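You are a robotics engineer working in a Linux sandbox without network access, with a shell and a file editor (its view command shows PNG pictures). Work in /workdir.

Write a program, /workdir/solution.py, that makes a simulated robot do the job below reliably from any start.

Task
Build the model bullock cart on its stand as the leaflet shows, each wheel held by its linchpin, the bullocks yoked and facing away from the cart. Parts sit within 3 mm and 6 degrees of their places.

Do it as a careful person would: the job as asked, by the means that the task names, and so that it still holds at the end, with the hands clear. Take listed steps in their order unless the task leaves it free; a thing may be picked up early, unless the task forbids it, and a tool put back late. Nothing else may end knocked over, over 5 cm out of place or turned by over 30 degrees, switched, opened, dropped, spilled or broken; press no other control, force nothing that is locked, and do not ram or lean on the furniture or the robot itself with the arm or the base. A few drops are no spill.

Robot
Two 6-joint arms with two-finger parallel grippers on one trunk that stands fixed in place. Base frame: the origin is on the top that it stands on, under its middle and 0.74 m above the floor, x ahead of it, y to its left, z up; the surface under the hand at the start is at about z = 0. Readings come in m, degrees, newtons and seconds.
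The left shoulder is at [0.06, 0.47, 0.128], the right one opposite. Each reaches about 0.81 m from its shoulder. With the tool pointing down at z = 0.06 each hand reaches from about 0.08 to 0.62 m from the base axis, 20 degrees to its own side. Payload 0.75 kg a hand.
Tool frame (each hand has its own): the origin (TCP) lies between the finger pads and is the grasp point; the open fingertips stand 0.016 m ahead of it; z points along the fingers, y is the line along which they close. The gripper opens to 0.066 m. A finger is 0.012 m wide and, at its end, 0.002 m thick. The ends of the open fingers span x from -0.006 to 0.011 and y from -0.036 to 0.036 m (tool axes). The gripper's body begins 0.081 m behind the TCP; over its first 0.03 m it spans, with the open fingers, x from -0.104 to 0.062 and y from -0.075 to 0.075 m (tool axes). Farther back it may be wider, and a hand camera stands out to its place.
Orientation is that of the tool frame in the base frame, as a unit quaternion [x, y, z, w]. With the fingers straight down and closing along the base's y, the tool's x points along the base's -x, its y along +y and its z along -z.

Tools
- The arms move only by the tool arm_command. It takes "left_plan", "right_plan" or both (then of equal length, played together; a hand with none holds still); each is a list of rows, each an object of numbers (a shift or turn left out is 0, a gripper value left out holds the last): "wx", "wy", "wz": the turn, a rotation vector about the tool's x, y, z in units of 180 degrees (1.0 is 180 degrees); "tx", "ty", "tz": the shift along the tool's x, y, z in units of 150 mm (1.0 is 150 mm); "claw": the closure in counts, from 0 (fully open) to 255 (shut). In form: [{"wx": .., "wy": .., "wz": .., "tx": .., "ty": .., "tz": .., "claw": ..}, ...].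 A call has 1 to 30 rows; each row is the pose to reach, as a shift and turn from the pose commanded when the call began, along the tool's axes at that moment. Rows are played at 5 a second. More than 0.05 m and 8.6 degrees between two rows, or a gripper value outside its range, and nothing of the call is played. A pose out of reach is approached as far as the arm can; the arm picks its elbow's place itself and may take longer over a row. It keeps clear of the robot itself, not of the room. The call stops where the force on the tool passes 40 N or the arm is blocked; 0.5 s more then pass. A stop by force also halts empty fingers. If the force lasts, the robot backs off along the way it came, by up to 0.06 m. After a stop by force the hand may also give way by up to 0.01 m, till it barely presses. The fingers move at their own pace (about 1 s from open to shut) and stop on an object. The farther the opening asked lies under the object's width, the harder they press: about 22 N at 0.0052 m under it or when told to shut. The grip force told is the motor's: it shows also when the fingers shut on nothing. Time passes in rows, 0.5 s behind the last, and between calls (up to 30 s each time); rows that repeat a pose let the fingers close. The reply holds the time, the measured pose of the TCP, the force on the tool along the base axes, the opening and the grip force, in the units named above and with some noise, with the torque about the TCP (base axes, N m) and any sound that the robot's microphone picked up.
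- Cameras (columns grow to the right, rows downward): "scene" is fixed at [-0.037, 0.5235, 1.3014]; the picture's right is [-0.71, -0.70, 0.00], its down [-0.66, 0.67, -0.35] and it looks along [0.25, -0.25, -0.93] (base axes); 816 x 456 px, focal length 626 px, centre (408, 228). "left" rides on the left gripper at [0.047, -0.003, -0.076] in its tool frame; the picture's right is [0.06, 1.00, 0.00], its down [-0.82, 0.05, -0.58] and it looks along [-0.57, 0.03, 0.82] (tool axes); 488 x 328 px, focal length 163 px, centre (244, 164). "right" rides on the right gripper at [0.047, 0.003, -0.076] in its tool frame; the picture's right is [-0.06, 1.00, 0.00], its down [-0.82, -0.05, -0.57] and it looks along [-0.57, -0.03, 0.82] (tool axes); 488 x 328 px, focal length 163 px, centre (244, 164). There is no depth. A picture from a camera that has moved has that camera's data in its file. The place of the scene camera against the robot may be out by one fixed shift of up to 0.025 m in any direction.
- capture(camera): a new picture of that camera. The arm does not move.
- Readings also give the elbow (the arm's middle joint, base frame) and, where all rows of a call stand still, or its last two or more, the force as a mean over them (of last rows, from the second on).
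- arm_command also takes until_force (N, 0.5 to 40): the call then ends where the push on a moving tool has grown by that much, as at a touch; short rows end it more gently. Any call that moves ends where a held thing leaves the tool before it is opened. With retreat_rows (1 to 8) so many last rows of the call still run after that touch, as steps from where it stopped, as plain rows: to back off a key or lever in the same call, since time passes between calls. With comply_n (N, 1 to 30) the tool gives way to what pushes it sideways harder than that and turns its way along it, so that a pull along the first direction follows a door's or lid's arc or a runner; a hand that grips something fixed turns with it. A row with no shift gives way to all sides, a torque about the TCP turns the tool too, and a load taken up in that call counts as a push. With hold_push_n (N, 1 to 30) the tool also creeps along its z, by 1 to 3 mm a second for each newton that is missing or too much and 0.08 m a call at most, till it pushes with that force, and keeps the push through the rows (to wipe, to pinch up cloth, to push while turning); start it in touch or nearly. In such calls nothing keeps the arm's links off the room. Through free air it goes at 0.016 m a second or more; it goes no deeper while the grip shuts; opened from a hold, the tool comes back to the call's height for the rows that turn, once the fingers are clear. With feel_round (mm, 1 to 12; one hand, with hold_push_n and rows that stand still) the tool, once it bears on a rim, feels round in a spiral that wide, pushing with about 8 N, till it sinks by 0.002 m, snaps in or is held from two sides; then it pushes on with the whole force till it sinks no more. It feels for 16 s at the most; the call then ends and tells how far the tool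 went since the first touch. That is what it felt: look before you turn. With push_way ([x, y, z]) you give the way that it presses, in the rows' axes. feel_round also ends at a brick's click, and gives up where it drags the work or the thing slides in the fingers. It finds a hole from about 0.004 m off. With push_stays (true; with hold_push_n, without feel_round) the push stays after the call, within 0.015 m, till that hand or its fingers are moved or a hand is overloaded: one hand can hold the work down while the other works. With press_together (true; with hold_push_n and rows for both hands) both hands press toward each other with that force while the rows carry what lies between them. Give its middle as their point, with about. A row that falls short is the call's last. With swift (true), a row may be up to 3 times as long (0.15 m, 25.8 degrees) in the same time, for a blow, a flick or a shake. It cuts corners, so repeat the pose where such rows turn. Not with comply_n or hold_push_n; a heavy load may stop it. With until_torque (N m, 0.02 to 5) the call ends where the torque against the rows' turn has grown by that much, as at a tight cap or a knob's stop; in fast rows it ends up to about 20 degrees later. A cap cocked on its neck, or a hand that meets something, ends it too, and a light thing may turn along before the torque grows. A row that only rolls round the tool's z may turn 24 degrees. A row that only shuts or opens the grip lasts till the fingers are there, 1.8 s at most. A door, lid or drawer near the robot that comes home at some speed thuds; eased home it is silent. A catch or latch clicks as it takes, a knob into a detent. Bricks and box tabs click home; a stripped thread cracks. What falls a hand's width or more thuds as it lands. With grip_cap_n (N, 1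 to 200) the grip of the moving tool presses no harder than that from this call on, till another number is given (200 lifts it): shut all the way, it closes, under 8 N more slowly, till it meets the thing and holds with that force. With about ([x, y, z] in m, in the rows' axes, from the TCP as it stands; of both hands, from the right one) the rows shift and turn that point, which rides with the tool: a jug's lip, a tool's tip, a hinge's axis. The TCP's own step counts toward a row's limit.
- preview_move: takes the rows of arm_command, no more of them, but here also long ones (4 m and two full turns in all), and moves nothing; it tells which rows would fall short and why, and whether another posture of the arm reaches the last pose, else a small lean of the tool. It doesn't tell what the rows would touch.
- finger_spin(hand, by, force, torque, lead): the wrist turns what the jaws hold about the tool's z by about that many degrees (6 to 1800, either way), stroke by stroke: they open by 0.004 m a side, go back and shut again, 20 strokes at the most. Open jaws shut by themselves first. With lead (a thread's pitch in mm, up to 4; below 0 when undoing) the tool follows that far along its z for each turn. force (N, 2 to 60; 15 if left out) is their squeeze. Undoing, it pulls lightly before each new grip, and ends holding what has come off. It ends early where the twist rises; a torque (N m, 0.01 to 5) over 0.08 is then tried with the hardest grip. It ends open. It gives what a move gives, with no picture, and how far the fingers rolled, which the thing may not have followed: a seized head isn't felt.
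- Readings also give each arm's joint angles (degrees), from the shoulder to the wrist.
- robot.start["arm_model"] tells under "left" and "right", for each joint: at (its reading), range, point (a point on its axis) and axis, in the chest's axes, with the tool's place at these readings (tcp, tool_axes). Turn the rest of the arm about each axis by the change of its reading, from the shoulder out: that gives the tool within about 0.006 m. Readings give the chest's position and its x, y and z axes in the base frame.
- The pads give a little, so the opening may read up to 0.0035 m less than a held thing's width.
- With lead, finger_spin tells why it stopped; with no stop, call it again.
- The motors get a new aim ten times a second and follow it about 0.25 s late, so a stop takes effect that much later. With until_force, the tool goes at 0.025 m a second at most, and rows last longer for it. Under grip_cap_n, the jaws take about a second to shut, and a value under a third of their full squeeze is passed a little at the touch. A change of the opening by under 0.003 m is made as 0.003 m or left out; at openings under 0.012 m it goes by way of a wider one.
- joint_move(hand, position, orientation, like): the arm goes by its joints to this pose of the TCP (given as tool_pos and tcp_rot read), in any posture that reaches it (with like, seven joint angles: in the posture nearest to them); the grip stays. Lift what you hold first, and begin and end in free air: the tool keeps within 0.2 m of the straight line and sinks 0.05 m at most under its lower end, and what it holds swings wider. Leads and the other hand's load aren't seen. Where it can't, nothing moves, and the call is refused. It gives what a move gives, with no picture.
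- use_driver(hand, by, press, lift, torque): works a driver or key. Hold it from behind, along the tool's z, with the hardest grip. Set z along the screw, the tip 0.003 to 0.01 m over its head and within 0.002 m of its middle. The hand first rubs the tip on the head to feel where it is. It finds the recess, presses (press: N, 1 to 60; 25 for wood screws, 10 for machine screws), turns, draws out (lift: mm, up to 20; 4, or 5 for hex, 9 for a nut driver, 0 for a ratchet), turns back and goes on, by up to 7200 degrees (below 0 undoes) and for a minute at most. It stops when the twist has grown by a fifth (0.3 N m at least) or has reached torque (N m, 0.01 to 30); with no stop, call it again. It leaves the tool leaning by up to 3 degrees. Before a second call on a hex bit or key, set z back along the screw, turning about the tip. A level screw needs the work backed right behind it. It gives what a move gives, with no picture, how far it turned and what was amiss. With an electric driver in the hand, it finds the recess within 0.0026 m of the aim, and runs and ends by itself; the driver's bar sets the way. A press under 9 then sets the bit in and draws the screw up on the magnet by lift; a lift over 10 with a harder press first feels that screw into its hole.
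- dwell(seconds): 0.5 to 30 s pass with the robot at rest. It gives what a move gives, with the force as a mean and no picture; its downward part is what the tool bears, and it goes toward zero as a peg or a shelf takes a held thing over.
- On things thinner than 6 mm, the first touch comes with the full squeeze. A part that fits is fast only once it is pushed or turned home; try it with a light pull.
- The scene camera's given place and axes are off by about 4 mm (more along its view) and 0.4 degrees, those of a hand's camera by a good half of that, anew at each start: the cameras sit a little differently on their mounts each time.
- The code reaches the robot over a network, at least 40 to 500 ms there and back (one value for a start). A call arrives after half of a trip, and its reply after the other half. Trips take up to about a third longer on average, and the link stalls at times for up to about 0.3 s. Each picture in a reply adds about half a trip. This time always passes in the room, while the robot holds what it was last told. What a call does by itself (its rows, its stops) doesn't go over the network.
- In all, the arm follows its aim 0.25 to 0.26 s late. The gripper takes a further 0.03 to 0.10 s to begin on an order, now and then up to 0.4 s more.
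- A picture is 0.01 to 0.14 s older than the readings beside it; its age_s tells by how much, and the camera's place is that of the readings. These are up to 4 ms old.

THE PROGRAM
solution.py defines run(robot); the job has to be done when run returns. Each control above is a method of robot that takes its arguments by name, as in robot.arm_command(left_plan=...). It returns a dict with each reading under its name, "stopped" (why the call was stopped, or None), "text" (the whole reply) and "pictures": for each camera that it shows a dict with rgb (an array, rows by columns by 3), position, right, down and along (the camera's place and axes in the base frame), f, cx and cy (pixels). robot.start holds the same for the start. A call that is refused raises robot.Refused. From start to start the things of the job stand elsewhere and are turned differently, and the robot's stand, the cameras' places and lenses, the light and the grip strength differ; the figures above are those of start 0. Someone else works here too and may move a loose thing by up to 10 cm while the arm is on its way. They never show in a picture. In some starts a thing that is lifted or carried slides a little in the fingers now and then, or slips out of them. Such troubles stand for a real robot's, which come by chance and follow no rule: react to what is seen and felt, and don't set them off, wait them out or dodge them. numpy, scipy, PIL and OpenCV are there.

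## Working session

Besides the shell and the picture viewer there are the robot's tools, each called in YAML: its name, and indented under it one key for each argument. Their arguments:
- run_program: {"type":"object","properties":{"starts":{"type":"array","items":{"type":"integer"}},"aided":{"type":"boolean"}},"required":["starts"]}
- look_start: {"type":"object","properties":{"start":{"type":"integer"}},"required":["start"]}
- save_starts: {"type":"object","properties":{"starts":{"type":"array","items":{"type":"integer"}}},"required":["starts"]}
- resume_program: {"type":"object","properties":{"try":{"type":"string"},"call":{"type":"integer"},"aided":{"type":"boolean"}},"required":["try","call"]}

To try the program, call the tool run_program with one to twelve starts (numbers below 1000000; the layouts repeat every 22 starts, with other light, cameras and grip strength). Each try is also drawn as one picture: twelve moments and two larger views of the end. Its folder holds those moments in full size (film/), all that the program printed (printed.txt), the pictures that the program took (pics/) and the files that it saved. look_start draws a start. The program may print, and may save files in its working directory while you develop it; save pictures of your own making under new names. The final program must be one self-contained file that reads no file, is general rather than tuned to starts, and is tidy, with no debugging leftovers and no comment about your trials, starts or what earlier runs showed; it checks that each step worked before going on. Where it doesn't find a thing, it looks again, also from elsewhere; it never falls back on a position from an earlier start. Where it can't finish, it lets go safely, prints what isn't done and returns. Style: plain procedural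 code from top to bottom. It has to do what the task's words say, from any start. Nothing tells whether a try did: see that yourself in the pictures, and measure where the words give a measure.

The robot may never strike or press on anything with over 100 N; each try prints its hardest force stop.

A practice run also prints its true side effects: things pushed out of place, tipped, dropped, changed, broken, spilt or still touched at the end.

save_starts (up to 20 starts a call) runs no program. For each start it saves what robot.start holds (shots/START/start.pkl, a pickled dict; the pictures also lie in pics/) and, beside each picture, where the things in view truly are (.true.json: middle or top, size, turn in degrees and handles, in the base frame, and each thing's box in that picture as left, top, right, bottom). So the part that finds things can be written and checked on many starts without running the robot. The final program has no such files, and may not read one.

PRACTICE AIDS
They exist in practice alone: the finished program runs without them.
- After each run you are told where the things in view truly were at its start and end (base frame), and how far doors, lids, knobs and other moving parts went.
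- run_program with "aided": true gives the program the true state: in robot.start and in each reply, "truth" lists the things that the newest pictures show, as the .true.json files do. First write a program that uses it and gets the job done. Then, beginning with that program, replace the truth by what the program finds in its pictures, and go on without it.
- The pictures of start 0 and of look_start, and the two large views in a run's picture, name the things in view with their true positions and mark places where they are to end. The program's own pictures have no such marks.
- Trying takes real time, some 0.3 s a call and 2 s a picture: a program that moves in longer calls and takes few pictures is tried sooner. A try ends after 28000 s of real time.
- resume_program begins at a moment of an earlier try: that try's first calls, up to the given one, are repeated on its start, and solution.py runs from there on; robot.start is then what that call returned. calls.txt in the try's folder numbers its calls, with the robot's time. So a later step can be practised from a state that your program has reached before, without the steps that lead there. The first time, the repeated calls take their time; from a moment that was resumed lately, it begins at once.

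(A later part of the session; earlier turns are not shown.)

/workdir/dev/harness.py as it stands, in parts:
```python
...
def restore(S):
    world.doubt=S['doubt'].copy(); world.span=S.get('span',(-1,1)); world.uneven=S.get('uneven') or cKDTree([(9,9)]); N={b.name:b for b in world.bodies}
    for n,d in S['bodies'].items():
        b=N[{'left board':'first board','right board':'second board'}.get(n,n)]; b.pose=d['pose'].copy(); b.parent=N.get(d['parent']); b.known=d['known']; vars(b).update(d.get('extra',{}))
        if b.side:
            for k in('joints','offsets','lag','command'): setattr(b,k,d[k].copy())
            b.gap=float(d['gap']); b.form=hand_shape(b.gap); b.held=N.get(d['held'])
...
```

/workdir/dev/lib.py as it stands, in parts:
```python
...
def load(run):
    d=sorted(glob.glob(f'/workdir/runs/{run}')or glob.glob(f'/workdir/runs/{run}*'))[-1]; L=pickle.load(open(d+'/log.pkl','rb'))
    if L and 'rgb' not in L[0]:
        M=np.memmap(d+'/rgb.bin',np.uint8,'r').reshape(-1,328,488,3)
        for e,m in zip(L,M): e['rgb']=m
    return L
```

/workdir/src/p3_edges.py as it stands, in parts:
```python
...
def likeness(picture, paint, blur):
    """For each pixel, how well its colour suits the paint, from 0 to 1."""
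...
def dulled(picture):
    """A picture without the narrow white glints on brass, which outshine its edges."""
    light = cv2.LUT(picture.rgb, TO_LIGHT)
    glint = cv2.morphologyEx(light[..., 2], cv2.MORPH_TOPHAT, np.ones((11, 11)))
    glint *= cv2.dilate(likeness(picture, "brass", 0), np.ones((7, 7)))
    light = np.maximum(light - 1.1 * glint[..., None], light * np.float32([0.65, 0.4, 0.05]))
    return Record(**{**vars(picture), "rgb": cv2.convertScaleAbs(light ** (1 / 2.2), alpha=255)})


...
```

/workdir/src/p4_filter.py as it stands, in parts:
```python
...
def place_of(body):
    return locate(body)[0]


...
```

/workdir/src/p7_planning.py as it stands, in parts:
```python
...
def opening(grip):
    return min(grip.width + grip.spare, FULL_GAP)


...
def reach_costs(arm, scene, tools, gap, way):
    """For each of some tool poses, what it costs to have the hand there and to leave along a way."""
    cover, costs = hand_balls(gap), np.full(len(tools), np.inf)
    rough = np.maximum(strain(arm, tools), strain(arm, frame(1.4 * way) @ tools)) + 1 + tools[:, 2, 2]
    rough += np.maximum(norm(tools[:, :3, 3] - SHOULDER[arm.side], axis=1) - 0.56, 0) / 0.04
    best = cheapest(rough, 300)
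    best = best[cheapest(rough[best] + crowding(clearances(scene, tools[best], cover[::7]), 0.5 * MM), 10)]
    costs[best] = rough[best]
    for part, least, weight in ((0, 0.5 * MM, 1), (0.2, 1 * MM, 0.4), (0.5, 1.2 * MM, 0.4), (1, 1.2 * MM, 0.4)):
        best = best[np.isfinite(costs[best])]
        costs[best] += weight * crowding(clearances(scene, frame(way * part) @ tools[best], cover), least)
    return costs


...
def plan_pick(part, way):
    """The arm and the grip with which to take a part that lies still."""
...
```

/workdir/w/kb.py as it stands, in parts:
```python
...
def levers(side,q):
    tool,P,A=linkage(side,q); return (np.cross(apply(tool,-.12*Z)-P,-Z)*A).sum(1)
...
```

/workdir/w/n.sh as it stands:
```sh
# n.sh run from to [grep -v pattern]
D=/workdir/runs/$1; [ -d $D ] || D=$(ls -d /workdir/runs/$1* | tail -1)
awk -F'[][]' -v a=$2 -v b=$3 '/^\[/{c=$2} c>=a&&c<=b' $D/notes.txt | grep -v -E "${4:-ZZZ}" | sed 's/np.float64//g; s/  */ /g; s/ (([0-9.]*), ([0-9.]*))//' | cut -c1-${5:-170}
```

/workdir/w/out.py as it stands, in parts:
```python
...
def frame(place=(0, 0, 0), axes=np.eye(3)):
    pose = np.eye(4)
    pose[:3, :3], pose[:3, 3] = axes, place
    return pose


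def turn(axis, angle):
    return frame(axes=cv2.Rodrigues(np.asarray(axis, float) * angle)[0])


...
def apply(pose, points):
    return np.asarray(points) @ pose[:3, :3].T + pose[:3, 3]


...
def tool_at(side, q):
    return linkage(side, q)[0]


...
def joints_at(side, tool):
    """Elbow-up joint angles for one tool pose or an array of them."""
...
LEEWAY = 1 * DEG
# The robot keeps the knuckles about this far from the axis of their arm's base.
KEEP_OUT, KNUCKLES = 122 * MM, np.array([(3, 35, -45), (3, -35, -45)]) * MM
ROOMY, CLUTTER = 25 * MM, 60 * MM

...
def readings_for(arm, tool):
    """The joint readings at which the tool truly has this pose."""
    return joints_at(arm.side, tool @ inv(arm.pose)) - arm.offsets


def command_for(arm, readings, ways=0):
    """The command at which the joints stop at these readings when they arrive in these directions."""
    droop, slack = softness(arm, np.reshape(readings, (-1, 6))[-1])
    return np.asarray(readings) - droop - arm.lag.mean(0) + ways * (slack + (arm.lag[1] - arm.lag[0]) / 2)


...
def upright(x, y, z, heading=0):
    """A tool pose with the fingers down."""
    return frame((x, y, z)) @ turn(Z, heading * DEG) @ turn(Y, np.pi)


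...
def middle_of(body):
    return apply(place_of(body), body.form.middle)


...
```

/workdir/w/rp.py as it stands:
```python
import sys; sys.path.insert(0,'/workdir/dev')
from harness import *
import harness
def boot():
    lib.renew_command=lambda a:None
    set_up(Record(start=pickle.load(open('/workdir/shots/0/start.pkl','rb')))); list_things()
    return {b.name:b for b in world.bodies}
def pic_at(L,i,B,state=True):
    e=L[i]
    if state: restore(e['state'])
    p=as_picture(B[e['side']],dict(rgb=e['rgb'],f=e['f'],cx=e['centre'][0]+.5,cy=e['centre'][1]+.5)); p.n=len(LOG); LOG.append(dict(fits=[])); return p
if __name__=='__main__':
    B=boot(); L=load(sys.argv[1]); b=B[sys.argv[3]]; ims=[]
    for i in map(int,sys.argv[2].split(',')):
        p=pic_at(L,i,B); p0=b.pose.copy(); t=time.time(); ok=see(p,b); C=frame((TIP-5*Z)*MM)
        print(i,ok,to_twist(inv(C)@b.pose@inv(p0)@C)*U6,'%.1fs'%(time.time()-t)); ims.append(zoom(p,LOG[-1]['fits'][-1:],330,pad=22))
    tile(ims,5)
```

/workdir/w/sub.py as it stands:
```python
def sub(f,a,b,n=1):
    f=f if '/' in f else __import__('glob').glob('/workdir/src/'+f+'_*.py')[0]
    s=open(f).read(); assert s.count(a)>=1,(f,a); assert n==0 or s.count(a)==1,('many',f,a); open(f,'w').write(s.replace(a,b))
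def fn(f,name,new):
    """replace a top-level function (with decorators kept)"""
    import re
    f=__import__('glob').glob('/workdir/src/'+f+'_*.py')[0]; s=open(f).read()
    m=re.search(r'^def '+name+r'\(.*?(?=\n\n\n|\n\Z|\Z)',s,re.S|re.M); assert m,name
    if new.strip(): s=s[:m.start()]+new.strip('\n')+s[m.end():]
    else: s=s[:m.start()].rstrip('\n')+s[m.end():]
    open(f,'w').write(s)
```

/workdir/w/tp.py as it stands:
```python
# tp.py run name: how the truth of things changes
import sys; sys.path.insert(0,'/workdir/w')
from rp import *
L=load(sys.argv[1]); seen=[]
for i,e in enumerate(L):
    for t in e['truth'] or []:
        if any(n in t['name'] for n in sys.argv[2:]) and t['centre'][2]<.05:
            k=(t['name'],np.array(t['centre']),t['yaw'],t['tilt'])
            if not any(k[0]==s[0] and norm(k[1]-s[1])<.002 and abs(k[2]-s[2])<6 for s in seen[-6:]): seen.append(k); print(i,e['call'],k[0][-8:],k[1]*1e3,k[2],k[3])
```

View /workdir/w/a.png

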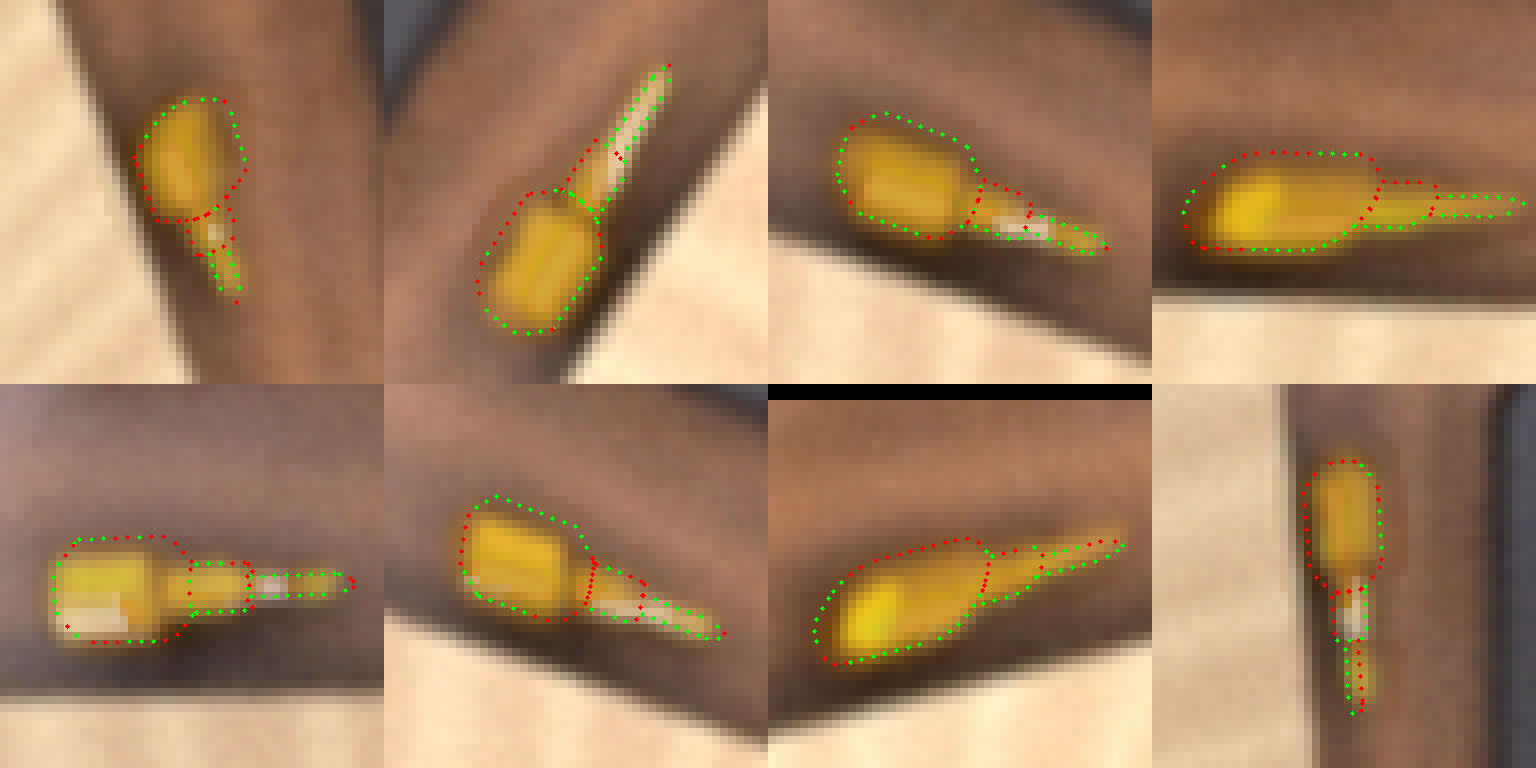

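```bash
cd /workdir && export OMP_NUM_THREADS=1 && python3 - <<'E'
import sys; sys.path.insert(0,'w')
from sub import *
sub('p3','cv2.dilate(likeness(picture, "brass", 0), np.ones((7, 7)))','cv2.dilate(likeness(picture, "brass", 0), np.ones((9, 9)))')
sub('p5','''# The robot keeps the knuckles about this far from the axis of their arm's base.
KEEP_OUT, KNUCKLES = 122 * MM, np.array([(3, 35, -45), (3, -35, -45)]) * MM
''','''# The robot keeps the knuckles out of a cone round their arm's base, of about this radius and taper.
KEEP_OUT, TAPER = 152 * MM, 0.18
''')
fn('p5','strain','''
def strain(arm, tools, leeway=0.0, gap=20 * MM):
    """A cost for each tool pose that grows near the arm's limits and is infinite beyond them."""
    q = joints_at(arm.side, tools) - arm.offsets
    spare = np.minimum(q - LIMITS[arm.side][0], LIMITS[arm.side][1] - q)
    cost = 0.6 * np.exp(-np.maximum(spare, 0) / (8 * DEG)).sum(-1) + 0.15 * q[..., 3] ** 2
    knuckles = np.outer(SIDES, Y * (gap / 2 + 3 * MM)) - 36 * MM * Z
    knuckles = knuckles @ tools[..., :3, :3].swapaxes(-1, -2) + tools[..., None, :3, 3]
    out = (norm(knuckles[..., :2] - SHOULDER[arm.side][:2], axis=-1) + TAPER * knuckles[..., 2]).min(-1)
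    cost += 2 * np.logaddexp(0, (KEEP_OUT - out) / (3 * MM))
    return np.where((spare < -leeway).any(-1), np.inf, cost)
''')
sub('p7','''    rough = np.maximum(strain(arm, tools), strain(arm, frame(1.4 * way) @ tools)) + 1 + tools[:, 2, 2]
''','''    rough = np.maximum(strain(arm, tools, 0, gap), strain(arm, frame(1.4 * way) @ tools, 0, gap)) + 1 + tools[:, 2, 2]
''')
E
cat > w/g1.py <<'E'
# offline: options for a gutter pin
import sys; sys.path.insert(0,'/workdir/w')
from rp import *
B=boot(); restore(pickle.load(open(f'runs/{sys.argv[1]}/cp{sys.argv[2]}.pkl','rb')))
def spare(arm,T,gap):
    k=apply(T,np.outer(SIDES, Y * (gap / 2 + 3 * MM)) - 36 * MM * Z); return ((norm(k[:,:2]-SHOULDER[arm.side][:2],axis=1)+.18*k[:,2]).min()-.151)/MM
def reach(arm,grip,part,way):
    T=place_of(part)@grip.tool; s=spare(arm,T,opening(grip)); LOGS.append((round(grip.width/MM),round(s))); return s>float(sys.argv[3])
lib.is_reachable=reach
for n in ('left linchpin','right linchpin'):
    b=B[n]; print(n,middle_of(b)/MM,place_of(b)[:3,2],b.done)
    if b.done: continue
    for k in range(2):
        LOGS=[]; t=time.time()
        try: a,g=plan_pick(b,Z*.028)
        except Setback as e: print(e)
        print('%.0fs'%(time.time()-t),len(LOGS),LOGS[:30])
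E
python3 w/g1.py 097_start87 680 4;  python3 w/g1.py 097_start45 310 4; python3 w/g1.py 097_start49 339 4
```

```text
left linchpin [168.66 527.62   6.34] [-0.21  0.98 -0.02] False
[0] plan left linchpin left w 37.00 [ 0.56 -0.83  0.05] 42 11.61 2 [-0.55 -0.08 -0.83]
19s 28 [(37, 2), (37, 3), (37, 3), (37, 5), (37, 5), (37, 4), (37, 5), (37, 2), (37, 3), (12, -6), (12, -2), (37, 7), (37, 5), (37, 5), (12, 0), (37, 8), (37, 4), (37, 5), (12, -4), (12, -5), (12, -5), (37, 4), (37, 3), (37, 9), (37, 1), (37, 6), (37, 1), (37, 5)]
[0] plan left linchpin left w 37.00 [ 0.55 -0.84 -0.  ] 46 10.94 2 [-0.53 -0.13 -0.84]
8s 18 [(37, 4), (37, 2), (37, 4), (37, 4), (37, 5), (37, 4), (37, 3), (12, -3), (12, -3), (37, 5), (37, 5), (37, 5), (37, 8), (37, 10), (37, 8), (37, 6), (37, 8), (37, 5)]
right linchpin [202.11 473.93   7.21] [-0.24 -0.97  0.  ] False
[0] plan right linchpin left w 37.00 [-0.17 -0.99 -0.03] 20 12.27 2 [-0.16  0.06 -0.99]
4s 22 [(37, 6), (37, 6), (37, 3), (37, 1), (37, 7), (37, 2), (37, 5), (37, 2), (37, 10), (37, 0), (12, -8), (12, -11), (37, 1), (37, -3), (37, -7), (12, -8), (12, -10), (12, -9), (12, -10), (12, -12), (12, -12), (12, -11)]
[0] plan right linchpin left w 37.00 [-0.13 -0.99  0.  ] 18 12.54 2 [-0.13  0.02 -0.99]
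3s 19 [(37, 1), (37, 0), (37, 7), (37, 0), (37, 4), (37, -2), (37, -2), (37, -3), (37, -4), (12, -10), (37, 0), (12, -12), (37, -4), (12, -11), (6, -6), (12, -10), (12, -11), (12, -10), (12, -11)]
left linchpin [362.72 119.    68.24] [-0.06  0.    1.  ] True
right linchpin [194.65 401.59   7.39] [-0.01  1.    0.  ] False
no way to take the right linchpin
13s 0 []
no way to take the right linchpin
2s 0 []
left linchpin [406.48 103.93  67.51] [-0.03 -0.    1.  ] True
right linchpin [259.67 534.22   4.59] [-0.99  0.17  0.01] False
[0] plan right linchpin left w 37.00 [ 0.28 -0.96 -0.03] 10 11.32 2 [-0.03 -0.28 -0.96]
16s 10 [(37, 52), (37, 52), (37, 54), (37, 55), (37, 53), (37, 52), (37, 60), (37, 60), (37, 62), (37, 57)]
[0] plan right linchpin left w 37.00 [ 0.21 -0.98 -0.03] 14 11.44 2 [-0.01 -0.21 -0.98]
6s 10 [(37, 51), (37, 53), (37, 54), (37, 60), (37, 54), (37, 57), (37, 64), (37, 62), (37, 57), (37, 59)]
```

```bash
cd /workdir && export OMP_NUM_THREADS=1 && python3 - <<'E'
import sys; sys.path.insert(0,'/workdir/w')
from rp import *
B=boot()
for r,c in (('097_start87',680),('097_start45',310),('097_start49',339)):
    restore(pickle.load(open(f'runs/{r}/cp{c}.pkl','rb'))); a=B['left']; print(r,a.offsets/DEG,a.offsets@(0,.07,.37,0,.16,0)/MM)
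    print([(b.name,np.int32(middle_of(b)/MM).tolist(),b.parent and b.parent.name,b.misses) for b in world.things if b.known and middle_of(b)[1]>.27], np.degrees(np.arctan2(*place_of(B['first board'])[1::-1,0])))
    T=frame((.19,.47,.02))@turn(Y,.2)@upright(0,0,0); print(tool_at('left',command_for(a,readings_for(a,T)))[:3,3]/MM-T[:3,3]/MM)
E
python3 w/tp.py 097_start45 "wheel board"; sh w/n.sh 097_start45 0 312 | grep -E "board|CHECK" | tail -22
```

```text
097_start87 [ 0.58  0.02 -0.18 -2.65 -2.34 -1.99] -7.701654587457781
[('second board', [356, 445, 7], None, 0), ('left linchpin', [168, 527, 6], None, 0), ('right linchpin', [202, 473, 7], None, 0), ('white bullock', [408, 366, 48], 'second board', 0), ('doll', [260, 624, 21], None, 0)] -2.6632127883534196
[-6.78  6.61  2.8 ]
097_start45 [ 0.11  0.   -0.08 -1.12 -0.09  1.31] -0.7289281733787629
[('first board', [345, 404, 7], None, 0), ('right linchpin', [194, 401, 7], None, 0), ('white bullock', [380, 315, 47], 'first board', 0), ('doll', [220, 591, 21], None, 0)] -11.455936067381755
[1.43 3.06 1.27]
097_start49 [-1.81  0.33 -0.02  2.35 -3.53  4.62] -9.574936568308308
[('second board', [354, 395, 6], None, 0), ('right linchpin', [259, 534, 4], None, 0), ('white bullock', [406, 315, 46], None, 0), ('doll', [402, 538, 19], None, 0)] 9.828485451339937
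[-9.91 -2.9   4.33]
4 14 el board [345. 450.   7.] -90.0 0
58 142 el board [344. 453.   7.] -91.0 0
85 197 el board [343. 452.   9.] -91.0 1
86 199 el board [345. 450.  10.] -92.0 1
87 204 el board [412. 402.   7.] -96.0 0
108 250 el board [410. 394.   8.] -101.0 0
[50] identify first board True [7.41 6.66 6.66 5.5 5.03 4.8 4.74 4.22 4.2 4.2 3.85 3.52] [345.25 447.64 6.69]
[50] identify second board True [8.56 7.7 6.57 6.24 6.01 4.66 4.62 4.47 3.85 3.72 2.1 ] [327.52 -59.67 6.55]
[50] CHECKPOINT 50 survey real 1248
[63] CHECKPOINT 63 left wheel real 1270
[72] CHECKPOINT 72 standoff real 1296
[92] CHECKPOINT 92 left wheel done real 1331
[107] CHECKPOINT 107 right wheel real 1350
[115] CHECKPOINT 115 standoff real 1372
[128] CHECKPOINT 128 right wheel done real 1390
[149] CHECKPOINT 149 left linchpin real 1418
[190] CHECKPOINT 190 risen real 1466
[204] CHECKPOINT 204 left linchpin real 1483
[245] CHECKPOINT 245 risen real 1564
[264] pic114 l first board n68 s0.45 m0.35 e-1.0 x2 REJECT
[265] CHECKPOINT 265 left linchpin real 1603
[265] views left first board 45 45 32.51
[281] CHECKPOINT 281 left linchpin real 1665
[292] CHECKPOINT 292 standoff real 1690
[310] CHECKPOINT 310 left linchpin done real 1711
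[312] pic133 l first board n77 s0.32 m0.18 e-3.4 x3 WIDE REJECT
[312] CHECKPOINT 312 right linchpin real 1721
```

```bash
cd /workdir && export OMP_NUM_THREADS=1 && python3 - <<'E'
import sys; sys.path.insert(0,'w')
from sub import *
sub('p5','''# The robot keeps the knuckles out of a cone round their arm's base, of about this radius and taper.
KEEP_OUT, TAPER = 152 * MM, 0.18
''','''# The robot keeps the knuckles out of a cone round their arm's base, of about this radius and taper.
# It goes by its readings, whose errors move the knuckles inward by these levers.
KEEP_OUT, TAPER, LEVERS = 152 * MM, 0.18, np.array([0, 0.07, 0.37, 0, 0.16, 0])
''')
sub('p5','(KEEP_OUT - out) / (3 * MM)','(KEEP_OUT - out - arm.offsets @ LEVERS) / (3 * MM)')
sub('w/g1.py',"T=place_of(part)@grip.tool; s=","T=tool_at(arm.side,command_for(arm,readings_for(arm,place_of(part)@grip.tool))); s=")
E
python3 w/g1.py 097_start87 680 4
```

```text
left linchpin [168.66 527.62   6.34] [-0.21  0.98 -0.02] False
[0] plan left linchpin left w 37.00 [ 0.72 -0.69 -0.03] 39 14.97 2 [-0.7  -0.2  -0.69]
14s 39 [(37, 2), (37, 2), (37, -1), (37, 0), (37, 4), (37, 6), (37, -1), (12, -8), (37, 0), (12, -11), (12, -5), (37, 0), (37, -2), (37, 0), (37, 0), (37, -3), (37, -1), (12, -10), (37, -4), (12, -11), (12, -12), (12, -4), (37, -5), (37, -6), (37, -10), (37, -8), (37, -9), (6, -4), (12, -12), (37, -8)]
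no way to take the left linchpin
3s 40 [(37, 4), (37, 3), (37, 3), (37, 2), (37, 2), (37, -1), (37, 0), (37, 3), (37, 2), (37, 0), (37, 0), (12, -9), (12, -9), (37, 0), (37, -2), (37, -2), (37, 0), (37, -1), (37, -2), (37, -4), (37, -4), (37, 0), (12, -10), (12, -11), (37, -8), (37, -8), (6, -9), (12, -11), (12, -14), (12, -12)]
right linchpin [202.11 473.93   7.21] [-0.24 -0.97  0.  ] False
no way to take the right linchpin
2s 20 [(37, 3), (37, -1), (37, -2), (37, -4), (37, -5), (37, -7), (37, -5), (37, -8), (37, -6), (12, -11), (12, -14), (37, -11), (37, -15), (12, -14), (12, -10), (12, -16), (12, -13), (12, -17), (12, -12), (12, -12)]
no way to take the right linchpin
2s 17 [(37, -1), (37, -8), (37, -3), (37, -8), (37, -10), (37, -10), (37, -12), (37, -8), (37, -12), (12, -14), (37, -12), (12, -14), (6, -10), (12, -17), (12, -11), (12, -14), (12, -14)]
```

```bash
cd /workdir; ls; wc -l src/*
```

```text
dev
pics
runs
shots
solution.py
src
start0
w
     6 src/head.txt
   197 src/p1_geometry.py
   117 src/p2_shapes.py
   272 src/p3_edges.py
   141 src/p4_filter.py
   321 src/p5_motion.py
   208 src/p6_looking.py
   260 src/p6x_search.py
   310 src/p7_planning.py
   281 src/p8_actions.py
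    68 src/p8x_pins.py
   192 src/p8y_stuck.py
    85 src/p9_job.py
  2458 total
```

```bash
cd /workdir; cat src/p7_planning.py
```

```text
# ---------------------------------------------------------------- the parts and how they may be held


def grips(point, closing, toward, width, leans, depth, cost=0.0, spare=14, play=1.0):
    """Ways to pinch a point, so far behind the fingertips, with the tool leaning about the closing line."""
    found = []
    for lean, s in itertools.product(leans, SIDES):
        ahead = apply(turn(closing, lean * DEG), toward)
        axes = np.c_[np.cross(s * closing, ahead), s * closing, ahead]
        tool = frame(np.array(point) * MM, axes) @ frame((depth * Z - TIP) * MM)
        found.append(Record(tool=tool, pinch=(TIP - depth * Z) * MM, width=width * MM, spare=spare * MM,
                            cost=cost, play=play))
    return found


def opening(grip):
    return min(grip.width + grip.spare, FULL_GAP)


ROUND = [turn(Z, angle * DEG) for angle in range(0, 360, 15)]
HALF_TURN = [frame(), turn(Z, np.pi)]
UP, OVER, DOWN = (0, 0, 0), (90, 0, 0), (180, 0, 0)
LEANS = range(-60, 61, 15)

# twins: turns after which a part looks the same. rests: turns (degrees) in which it may lie.
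# feet: points that enter its seat first. depth: how far they go in. tolerance: how well they are aimed.
# hover: from how far above the seat it is lowered. All in millimetres.
KINDS = {
    "wheel": Record(
        twins=ROUND + [turn(Y, np.pi) @ spin for spin in ROUND], rests=[UP, OVER],
        feet=[(0, 0, 0)], depth=35.5, tolerance=0.7, hover=0,
        grips=grips((0, 36.5, 0), Z, -Y, 5.2, [0], 23.5, 0, 17) + grips((0, 0, 7), Y, -Z, 20.5, [0], 3, 1.5, 10)),
    "pin": Record(
        twins=ROUND, rests=[UP, OVER], feet=[(0, 0, 0)], depth=12.5, tolerance=0.3, hover=38,
        grips=grips((0, 0, 29), Y, -Z, 11.5, [0, 15, 30], 6, 0, 10)
        + grips((0, 0, 29), Y, -Z, 11.5, [45, 55], 3, 0.5, 9)
        + grips((0, 0, 29), Y, -Z, 11.5, [70, 90, 105], 2.6, 0.3, 8)
        + grips((0, 0, 14), Y, -Z, 5.5, [70, 90, 110], 3.3, 0.5, 8, 0.6)
        + [grip for x in (-2.5, 0, 2.5) for grip in grips((x, 0, 18.5), Z, Y, 37, [0], 3, 1 + abs(x) / 8, 10, 0.3)]),
    "bullock": Record(
        twins=[frame()], rests=[UP, OVER, (-90, 0, 0)],
        feet=[(-30, 0, 0), (30, 0, 0)], depth=8, tolerance=0.27, hover=15,
        grips=grips((-8, 0, 52), Y, -Z, 25.5, LEANS, 6) + grips((10, 0, 52), Y, -Z, 23, [0, 15, 30, 45, 60], 5, 0.7)
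        + grips((-18, 0, 52), Y, -Z, 23, [0, -15, -30, -45, -60], 5, 0.7)
        + [grip for s in SIDES for grip in grips((-8, 0, 52), unit(Y + 0.25 * s * Z), unit(0.25 * s * Y - Z), 26,
                                                 range(-30, 31, 15), 8, 0.8)
           + grips((-8, 0, 52), Z, s * Y, 33, [-20, 0, 20], 5, 1.5) + grips((0, 0, 4), X, s * Y, 59, [0], 4, 2)]),
    "bed": Record(
        twins=[frame()], rests=[UP, DOWN], feet=[(x, 0, 0) for x in PEGS_X], depth=11.5, tolerance=0.45, hover=22,
        grips=grips((-14, 0, 7), Y, -Z, 56, LEANS, 5) + grips((25, 0, 7), Y, -Z, 11.8, [0, 30, 60], 5, 1.5)
        + [grip for x in (-30, -50, -70, -90) for grip in grips((x, 0, 5), Y, Z, 56, [0], 4, 1.5)]
        + [grip for s in SIDES for grip in grips((-50, 24 * s, 6), Z, -s * Y, 12, [0], 12, 2)]),
    "rail": Record(
        twins=HALF_TURN, rests=[UP, OVER], feet=[(-42, 0, 0), (42, 0, 0)], depth=8, tolerance=0.27, hover=15,
        grips=[grip for x in (0, 13, 26, 38) for grip in grips((x, 0, 40), Y, -Z, 4.7, LEANS, 9, x / 50)]
        + [grip for x in (-25, 25) for grip in grips((x, 0, 21.4), Z, Y, 42.5, [0], 1, 1, 10)]),
    "doll": Record(
        twins=ROUND, rests=[UP, OVER], feet=[(0, 0, 0)], depth=8, tolerance=0.5, hover=15,
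        grips=grips((0, 0, 21), Y, -Z, 14, [0, 15, 30, 45, 60], 4) + grips((0, 0, 18), Y, -Z, 14, [75, 90], 3.5, 0.3)
        + grips((0, 0, 7), Y, -Z, 14, [90, 110], 3.5, 0.5)),
    "yoke": Record(
        twins=HALF_TURN, rests=[UP, (0, 90, 0)], feet=[(0, 0, 0)], depth=14, tolerance=0.45, hover=15,
        grips=grips((0, 0, 6), X, -Z, 13, [0, 15, 30, 45], 4) + grips((0, 25, 6), X, -Z, 13, LEANS, 4, 0.5)
        + grips((0, 30, 5), Z, X, 10, [-30, 0, 30], 4, 1)),
}


def new_part(name, kind, form, base, place, way=Z):
    """A part with its seat on a base; way is the direction in which it would come off."""
    part = new_thing(name, form, KINDS[kind].twins, KINDS[kind].rests)
    part.kind, part.base, part.way = KINDS[kind], base, way
    part.done, part.askew, part.tries, part.efforts = False, False, 0, 0
    part.seat = frame(np.array(place) * MM) @ turn(X, np.pi / 2 if kind == "wheel" else 0)
    part.feet, part.depth = np.array(part.kind.feet) * MM, part.kind.depth * MM
    part.tolerance = part.kind.tolerance * MM
    part.blind = np.array([blindness(part, grip) for grip in part.kind.grips])
    return part


def blindness(part, grip):
    """A cost for a grip with which the hand's own camera cannot tell where the part's feet are."""
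    arm = world.arms[0]
    view = inv(grip.tool @ arm.camera.pose)
    slope = outline(arm.lens, part.form, view, [(hand_shape(grip.width), inv(arm.camera.pose))]).slope
    carry = adjoint(grip.tool @ frame(TIP * MM))
    doubt = inv(inv(carry @ SLIPPED @ carry.T) + slope.T @ slope / (1 + len(slope) / 50))
    feet = [adjoint(frame(-foot))[:2] for foot in part.feet]
    return 0.8 * np.log1p(max(np.trace(foot @ doubt @ foot.T) for foot in feet) ** 0.5 / part.tolerance)


def list_things():
    """The things of the job; the parts come in the leaflet's order."""
    stand, world.leaflet = new_thing("stand", STAND), new_thing("leaflet", LEAFLET)
    world.landmarks = [stand, new_thing("first board", BOARD, HALF_TURN), new_thing("second board", BOARD, HALF_TURN)]
    sides = (("left", 1), ("right", -1))
    parts = [new_part(side + " wheel", "wheel", WHEEL, stand, (AXLE_X, 44.3 * s, AXLE_Z), s * Y) for side, s in sides]
    parts += [new_part(side + " linchpin", "pin", PIN, stand, (AXLE_X, PIN_Y * s, 50.5)) for side, s in sides]
    parts += [new_part(coat + " bullock", "bullock", bullock(coat), stand, (72, y, 8))
              for coat, y in (("white", -32), ("black", 32))]
    bed = new_part("bed", "bed", BED, stand, (0, 0, 68))
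    parts += [bed] + [new_part(side + " rail", "rail", RAIL, bed, (-75, 22 * s, 4)) for side, s in sides]
    parts += [new_part("doll", "doll", DOLL, bed, (-14, 0, 4)), new_part("yoke", "yoke", YOKE, bed, (YOKE_X, 0, 12))]
    world.stand, world.bed, world.parts = stand, bed, parts


def nearest_seat(part):
    pose, seats = relative(part.base, part)[0], part.seat @ part.twins
    return seats[(seats[:, :3, :3] * pose[:3, :3]).sum((1, 2)).argmax()]


def misfit(part):
    """How far a part is out of its seat along its way and across it, and by what angle it is turned."""
    pose, seat = relative(part.base, part)[0], nearest_seat(part)
    off = apply(pose, part.form.middle) - apply(seat, part.form.middle)
    turned = to_twist(inv(seat) @ pose)[3:]
    out = off @ part.way
    return out, norm(off - out * part.way), norm(turned[:2] if len(part.twins) >= len(ROUND) else turned)


def off_centre(part):
    """How far to the cart's left the yoke is: the bed's play on its pegs lets the pole swing."""
    return apply(relative(world.stand, part)[0], part.form.middle)[1] * (part.form is YOKE)


def is_seated(part):
    out, across, angle = misfit(part)
    if part.form is PIN:
        return bool(abs(out) < 2.4 * MM and across < 3.5 * MM and angle < 14 * DEG)
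    off = max(abs(out), across, 1.2 * abs(off_centre(part)))
    return bool(off < 2.4 * MM and angle < max(4.8 * DEG, 3 * MM / part.form.radius))


def is_threaded(part):
    """Whether a wheel is on its axle or the yoke on its peg, though not quite in place."""
    out, across, _ = misfit(part)
    return part.form in (WHEEL, YOKE) and abs(out) < part.depth - 3 * MM and across < 4 * MM


# ---------------------------------------------------------------- planning

STAND_OFF, LET_GO, PASS_COST = 18 * MM, 7 * MM, 2.5


def crowding(clear, least):
    """A cost for balls that are close to something; infinite if one is closer than least."""
    nearest = clear.min(-1)
    cost = np.log1p(np.exp(-np.maximum(clear, 0) / (1.5 * MM)).sum(-1) / 4) + np.clip(2 - nearest / MM, 0, 2)
    return np.where(nearest < least, np.inf, cost)


def cheapest(costs, count):
    return np.argsort(costs)[:min(count, np.isfinite(costs).sum())]


def reach_costs(arm, scene, tools, gap, way):
    """For each of some tool poses, what it costs to have the hand there and to leave along a way."""
    cover, costs = hand_balls(gap), np.full(len(tools), np.inf)
    rough = np.maximum(strain(arm, tools, 0, gap), strain(arm, frame(1.4 * way) @ tools, 0, gap)) + 1 + tools[:, 2, 2]
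    rough += np.maximum(norm(tools[:, :3, 3] - SHOULDER[arm.side], axis=1) - 0.56, 0) / 0.04
    best = cheapest(rough, 300)
    best = best[cheapest(rough[best] + crowding(clearances(scene, tools[best], cover[::7]), 0.5 * MM), 10)]
    costs[best] = rough[best]
    for part, least, weight in ((0, 0.5 * MM, 1), (0.2, 1 * MM, 0.4), (0.5, 1.2 * MM, 0.4), (1, 1.2 * MM, 0.4)):
        best = best[np.isfinite(costs[best])]
        costs[best] += weight * crowding(clearances(scene, frame(way * part) @ tools[best], cover), least)
    return costs


def seat_costs(arm, part, grip, scene):
    base = place_of(part.base)
    way = base[:3, :3] @ part.way * (part.depth + STAND_OFF)
    return grip.cost + reach_costs(arm, scene, base @ part.seat @ part.twins @ grip.tool, grip.width + LET_GO, way)


@lru_cache(200)
def pass_costs(kind, give):
    """For each grip and twin, what it costs to take a part from a hand that has the grip give."""
    giver = np.vstack([hand_balls(give.width - 1 * MM), hand_balls(give.width + LET_GO)])
    scene = Record(tree=cKDTree(giver[:, :3]), slabs=[], floor=0)
    costs = np.full((len(kind.grips), len(kind.twins)), np.inf)
    for row, take in zip(costs, kind.grips):
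        tools = inv(give.tool) @ np.array(kind.twins) @ take.tool
        apart = tools[:, 2, 2] < np.cos(55 * DEG)
        if apart.any():
            shut = hand_balls(take.width - 1 * MM)[1:-len(PALM_BALLS):2]
            clear = clearances(scene, tools[apart], np.vstack([shut, hand_balls(opening(take))[::2]]), -9)
            clear[:, -len(PALM_BALLS) // 2:] -= 12 * MM
            row[apart] = PASS_COST + take.cost + crowding(clear, 2.5 * MM) + 0.3 * abs(tools[apart, 2, 2] + 0.2)
    return costs


def costs_to_finish(part, passes):
    """For each arm and grip, the cost of seating the part after at most so many hand-overs."""
    scene, grips = obstacles(part), part.kind.grips
    costs = {arm: part.blind + [seat_costs(arm, part, grip, scene).min() for grip in grips] for arm in world.arms}
    for _ in range(passes):
        steps = np.array([pass_costs(part.kind, give).min(1) for give in grips])
        costs = {arm: np.minimum(costs[arm], (steps + costs[arm.other]).min(1)) for arm in world.arms}
    return costs


def vary(costs, part):
    """After failures, the choice is left more and more to chance."""
    return costs + world.chance.uniform(0, min(0.5 * part.tries, 2), np.shape(costs))


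def grip_like(grip, **changes):
    return Record(**{**vars(grip), **changes})


def pick_options(arm, part, grip, freedom, scene, way):
    """The costs of a grip on each twin; with some freedom also askew, and with more from any side and opened less.

    The part turns to fit as the fingers shut.
    """
    askew, twins = min(12 * DEG, 4 * MM / grip.width), np.tile(part.twins, (1 + 12 * freedom, 1, 1))
    ranges = np.array([0, 0, 0, askew, 8 * DEG, askew]) * freedom
    if freedom > 1:
        twins, grip = world.chance.choice(twins, 800), grip_like(grip, spare=7 * MM)
        ranges += (3 * MM, 0, 1.5 * MM, 0, 165 * DEG, 0)
    twists = world.chance.uniform(-ranges, ranges, (len(twins), 6))
    twists[:len(part.twins)] = 0
    twists[:, [0, 2, 3, 5]] *= grip.play
    tools = twins @ grip.tool @ motions(frame(), grip.pinch, twists)
    costs = reach_costs(arm, scene, place_of(part) @ tools, opening(grip), way) + grip.cost
    costs = vary(costs + norm(twists / (6 * MM, 1, 3 * MM, askew, 1, askew), axis=1), part)
    return [(costs[k], grip_like(grip, tool=tools[k])) for k in cheapest(costs, 10)]


def is_reachable(arm, grip, part, way):
    """Whether the robot would let a hand make a grip, with a little to spare from the arm's base."""
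    inward, wrist = (SHOULDER[arm.side] - apply(place_of(part) @ grip.tool, [0 * Z, -0.12 * Z])) * (1, 1, 0)
    if min(norm(inward), norm(wrist)) > 0.21:
        return True
    if abs(arm.gap - opening(grip)) > 1.5 * MM:
        set_gap(arm, opening(grip))
    tool = frame(2 * MM * unit(inward)) @ place_of(part) @ grip.tool
    return allowed(arm, [line_between(arm, frame(way * out) @ tool, tool) for out in (1.3, 0.9)])


def ways_on(arm, part, grip, finish):
    """For a part held with a grip: the costs of seating each twin, and of passing it to each grip and twin."""
    return (seat_costs(arm, part, grip, obstacles(part)) + blindness(part, grip),
            pass_costs(part.kind, grip) + finish[arm.other][:, None])


def plan_pick(part, way):
    """The arm and the grip with which to take a part that lies still."""
    scene, plans = obstacles(), [(np.inf, None, None)]
    lowest = moved(place_of(part), part.cover)[:, 2].min()
    scene.floor = max(lowest, 0) * (lowest < 4 * MM)
    for freedom, limit in enumerate((PASS_COST + 2, 4 * PASS_COST, np.inf)):
        finish = costs_to_finish(part, 2 * (freedom > 0))
        options = [(cost + min(finish[arm][g], 10), cost, arm, option)
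                   for arm in world.arms for g, grip in enumerate(part.kind.grips)
                   for cost, option in pick_options(arm, part, grip, freedom, scene, way)]
        options = [option for option in sorted(options, key=itemgetter(0))[:100] if option[0] < limit + 3]
        reachable = (option for option in options if is_reachable(*option[2:], part, way))
        for _, cost, arm, grip in itertools.islice(reachable, 1 + 4 * freedom):
            plans.append((cost + min(12, *map(np.min, ways_on(arm, part, grip, finish))), arm, grip))
        cost, arm, grip = min(plans, key=itemgetter(0))
        if cost < limit:
            note("plan", part.name, arm.side, "w", grip.width / MM, grip.tool[:3, 2], len(options), cost, freedom, (place_of(part) @ grip.tool)[:3, 2])
            return arm, grip
    raise Setback("no way to take the " + part.name)


def plan_held(arm, part):
    """Either the pose in which to seat a held part, or else the grip with which the other hand is to take it."""
    grip = Record(tool=inv(part.pose), width=arm.gap + 0.7 * MM, cost=0)
    seats, passes = (vary(costs, part) for costs in ways_on(arm, part, grip, costs_to_finish(part, 2)))
    note("held", seats.min(), passes.min())
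    if seats.min() > max(passes.min(), PASS_COST + 2):
        g, t = np.unravel_index(passes.argmin(), passes.shape)
        return None, grip_like(part.kind.grips[g], tool=part.twins[t] @ part.kind.grips[g].tool)
    if np.isinf(seats.min()):
        raise Setback("no way to seat the " + part.name)
    note("seat", arm.side, seats.min(), (place_of(part.base) @ part.seat @ part.twins[seats.argmin()] @ grip.tool)[:3, 2])
    return part.seat @ part.twins[seats.argmin()], None


def meeting_places(giver, part, grip):
    """Poses of a held part, the best first, at which the other hand can take it with a grip."""
    count = 20000
    poses = np.tile(frame(), (count, 1, 1))
    poses[:, :3, :3] = Rotation.random(count, random_state=world.chance).as_matrix()
    poses[:, :3, 3] = world.chance.uniform((0.24, -0.08, 0.14), (0.38, 0.08, 0.22), (count, 3))
    gives, takes = poses @ inv(part.pose), poses @ grip.tool
    facing = (takes[:, 1, 2] - gives[:, 1, 2]) * np.sign(SHOULDER[giver.side][1])
    costs = strain(giver, gives) + strain(giver.other, takes) - facing + 0.5 * (gives[:, 2, 2] + takes[:, 2, 2])
    costs += 0.1 * abs(joints_at(giver.side, gives) - giver.joints).max(1)
    best, scene = cheapest(costs, 60), obstacles()
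    clear = np.minimum(room(scene, gives[best], load_balls(giver), 0.05),
                       room(scene, takes[best], hand_balls(opening(grip)), 0.05))
    return poses[best[clear > 20 * MM]]


def resting_places(arm, part):
    """Tool poses, the best first, that would leave a held part lying on a free and even place on a board."""
    chance, scene, cover, poses = world.chance, obstacles(), part.cover[::9], []
    for _ in range(3000):
        spot = apply(place_of(chance.choice(world.landmarks[1:])), np.r_[chance.uniform(-0.08, 0.08, 2), 0.017])
        lying = chance.choice(part.rests) @ chance.choice(part.twins)
        poses.append(frame(spot) @ turn(Z, chance.uniform(0, 7)) @ lying)
    poses = np.array(poses)[room(scene, frame(22 * MM * Z) @ poses, cover) > 20 * MM]
    uneven = np.array([(world.uneven.query(moved(pose, cover)[:, :2])[0] < 15 * MM).mean() for pose in poses])
    tools = (poses @ inv(part.pose))[uneven <= np.percentile(np.r_[uneven, 1], 20)]
    return tools[cheapest(reach_costs(arm, scene, tools, arm.gap + LET_GO, 30 * MM * Z), 5)]
```

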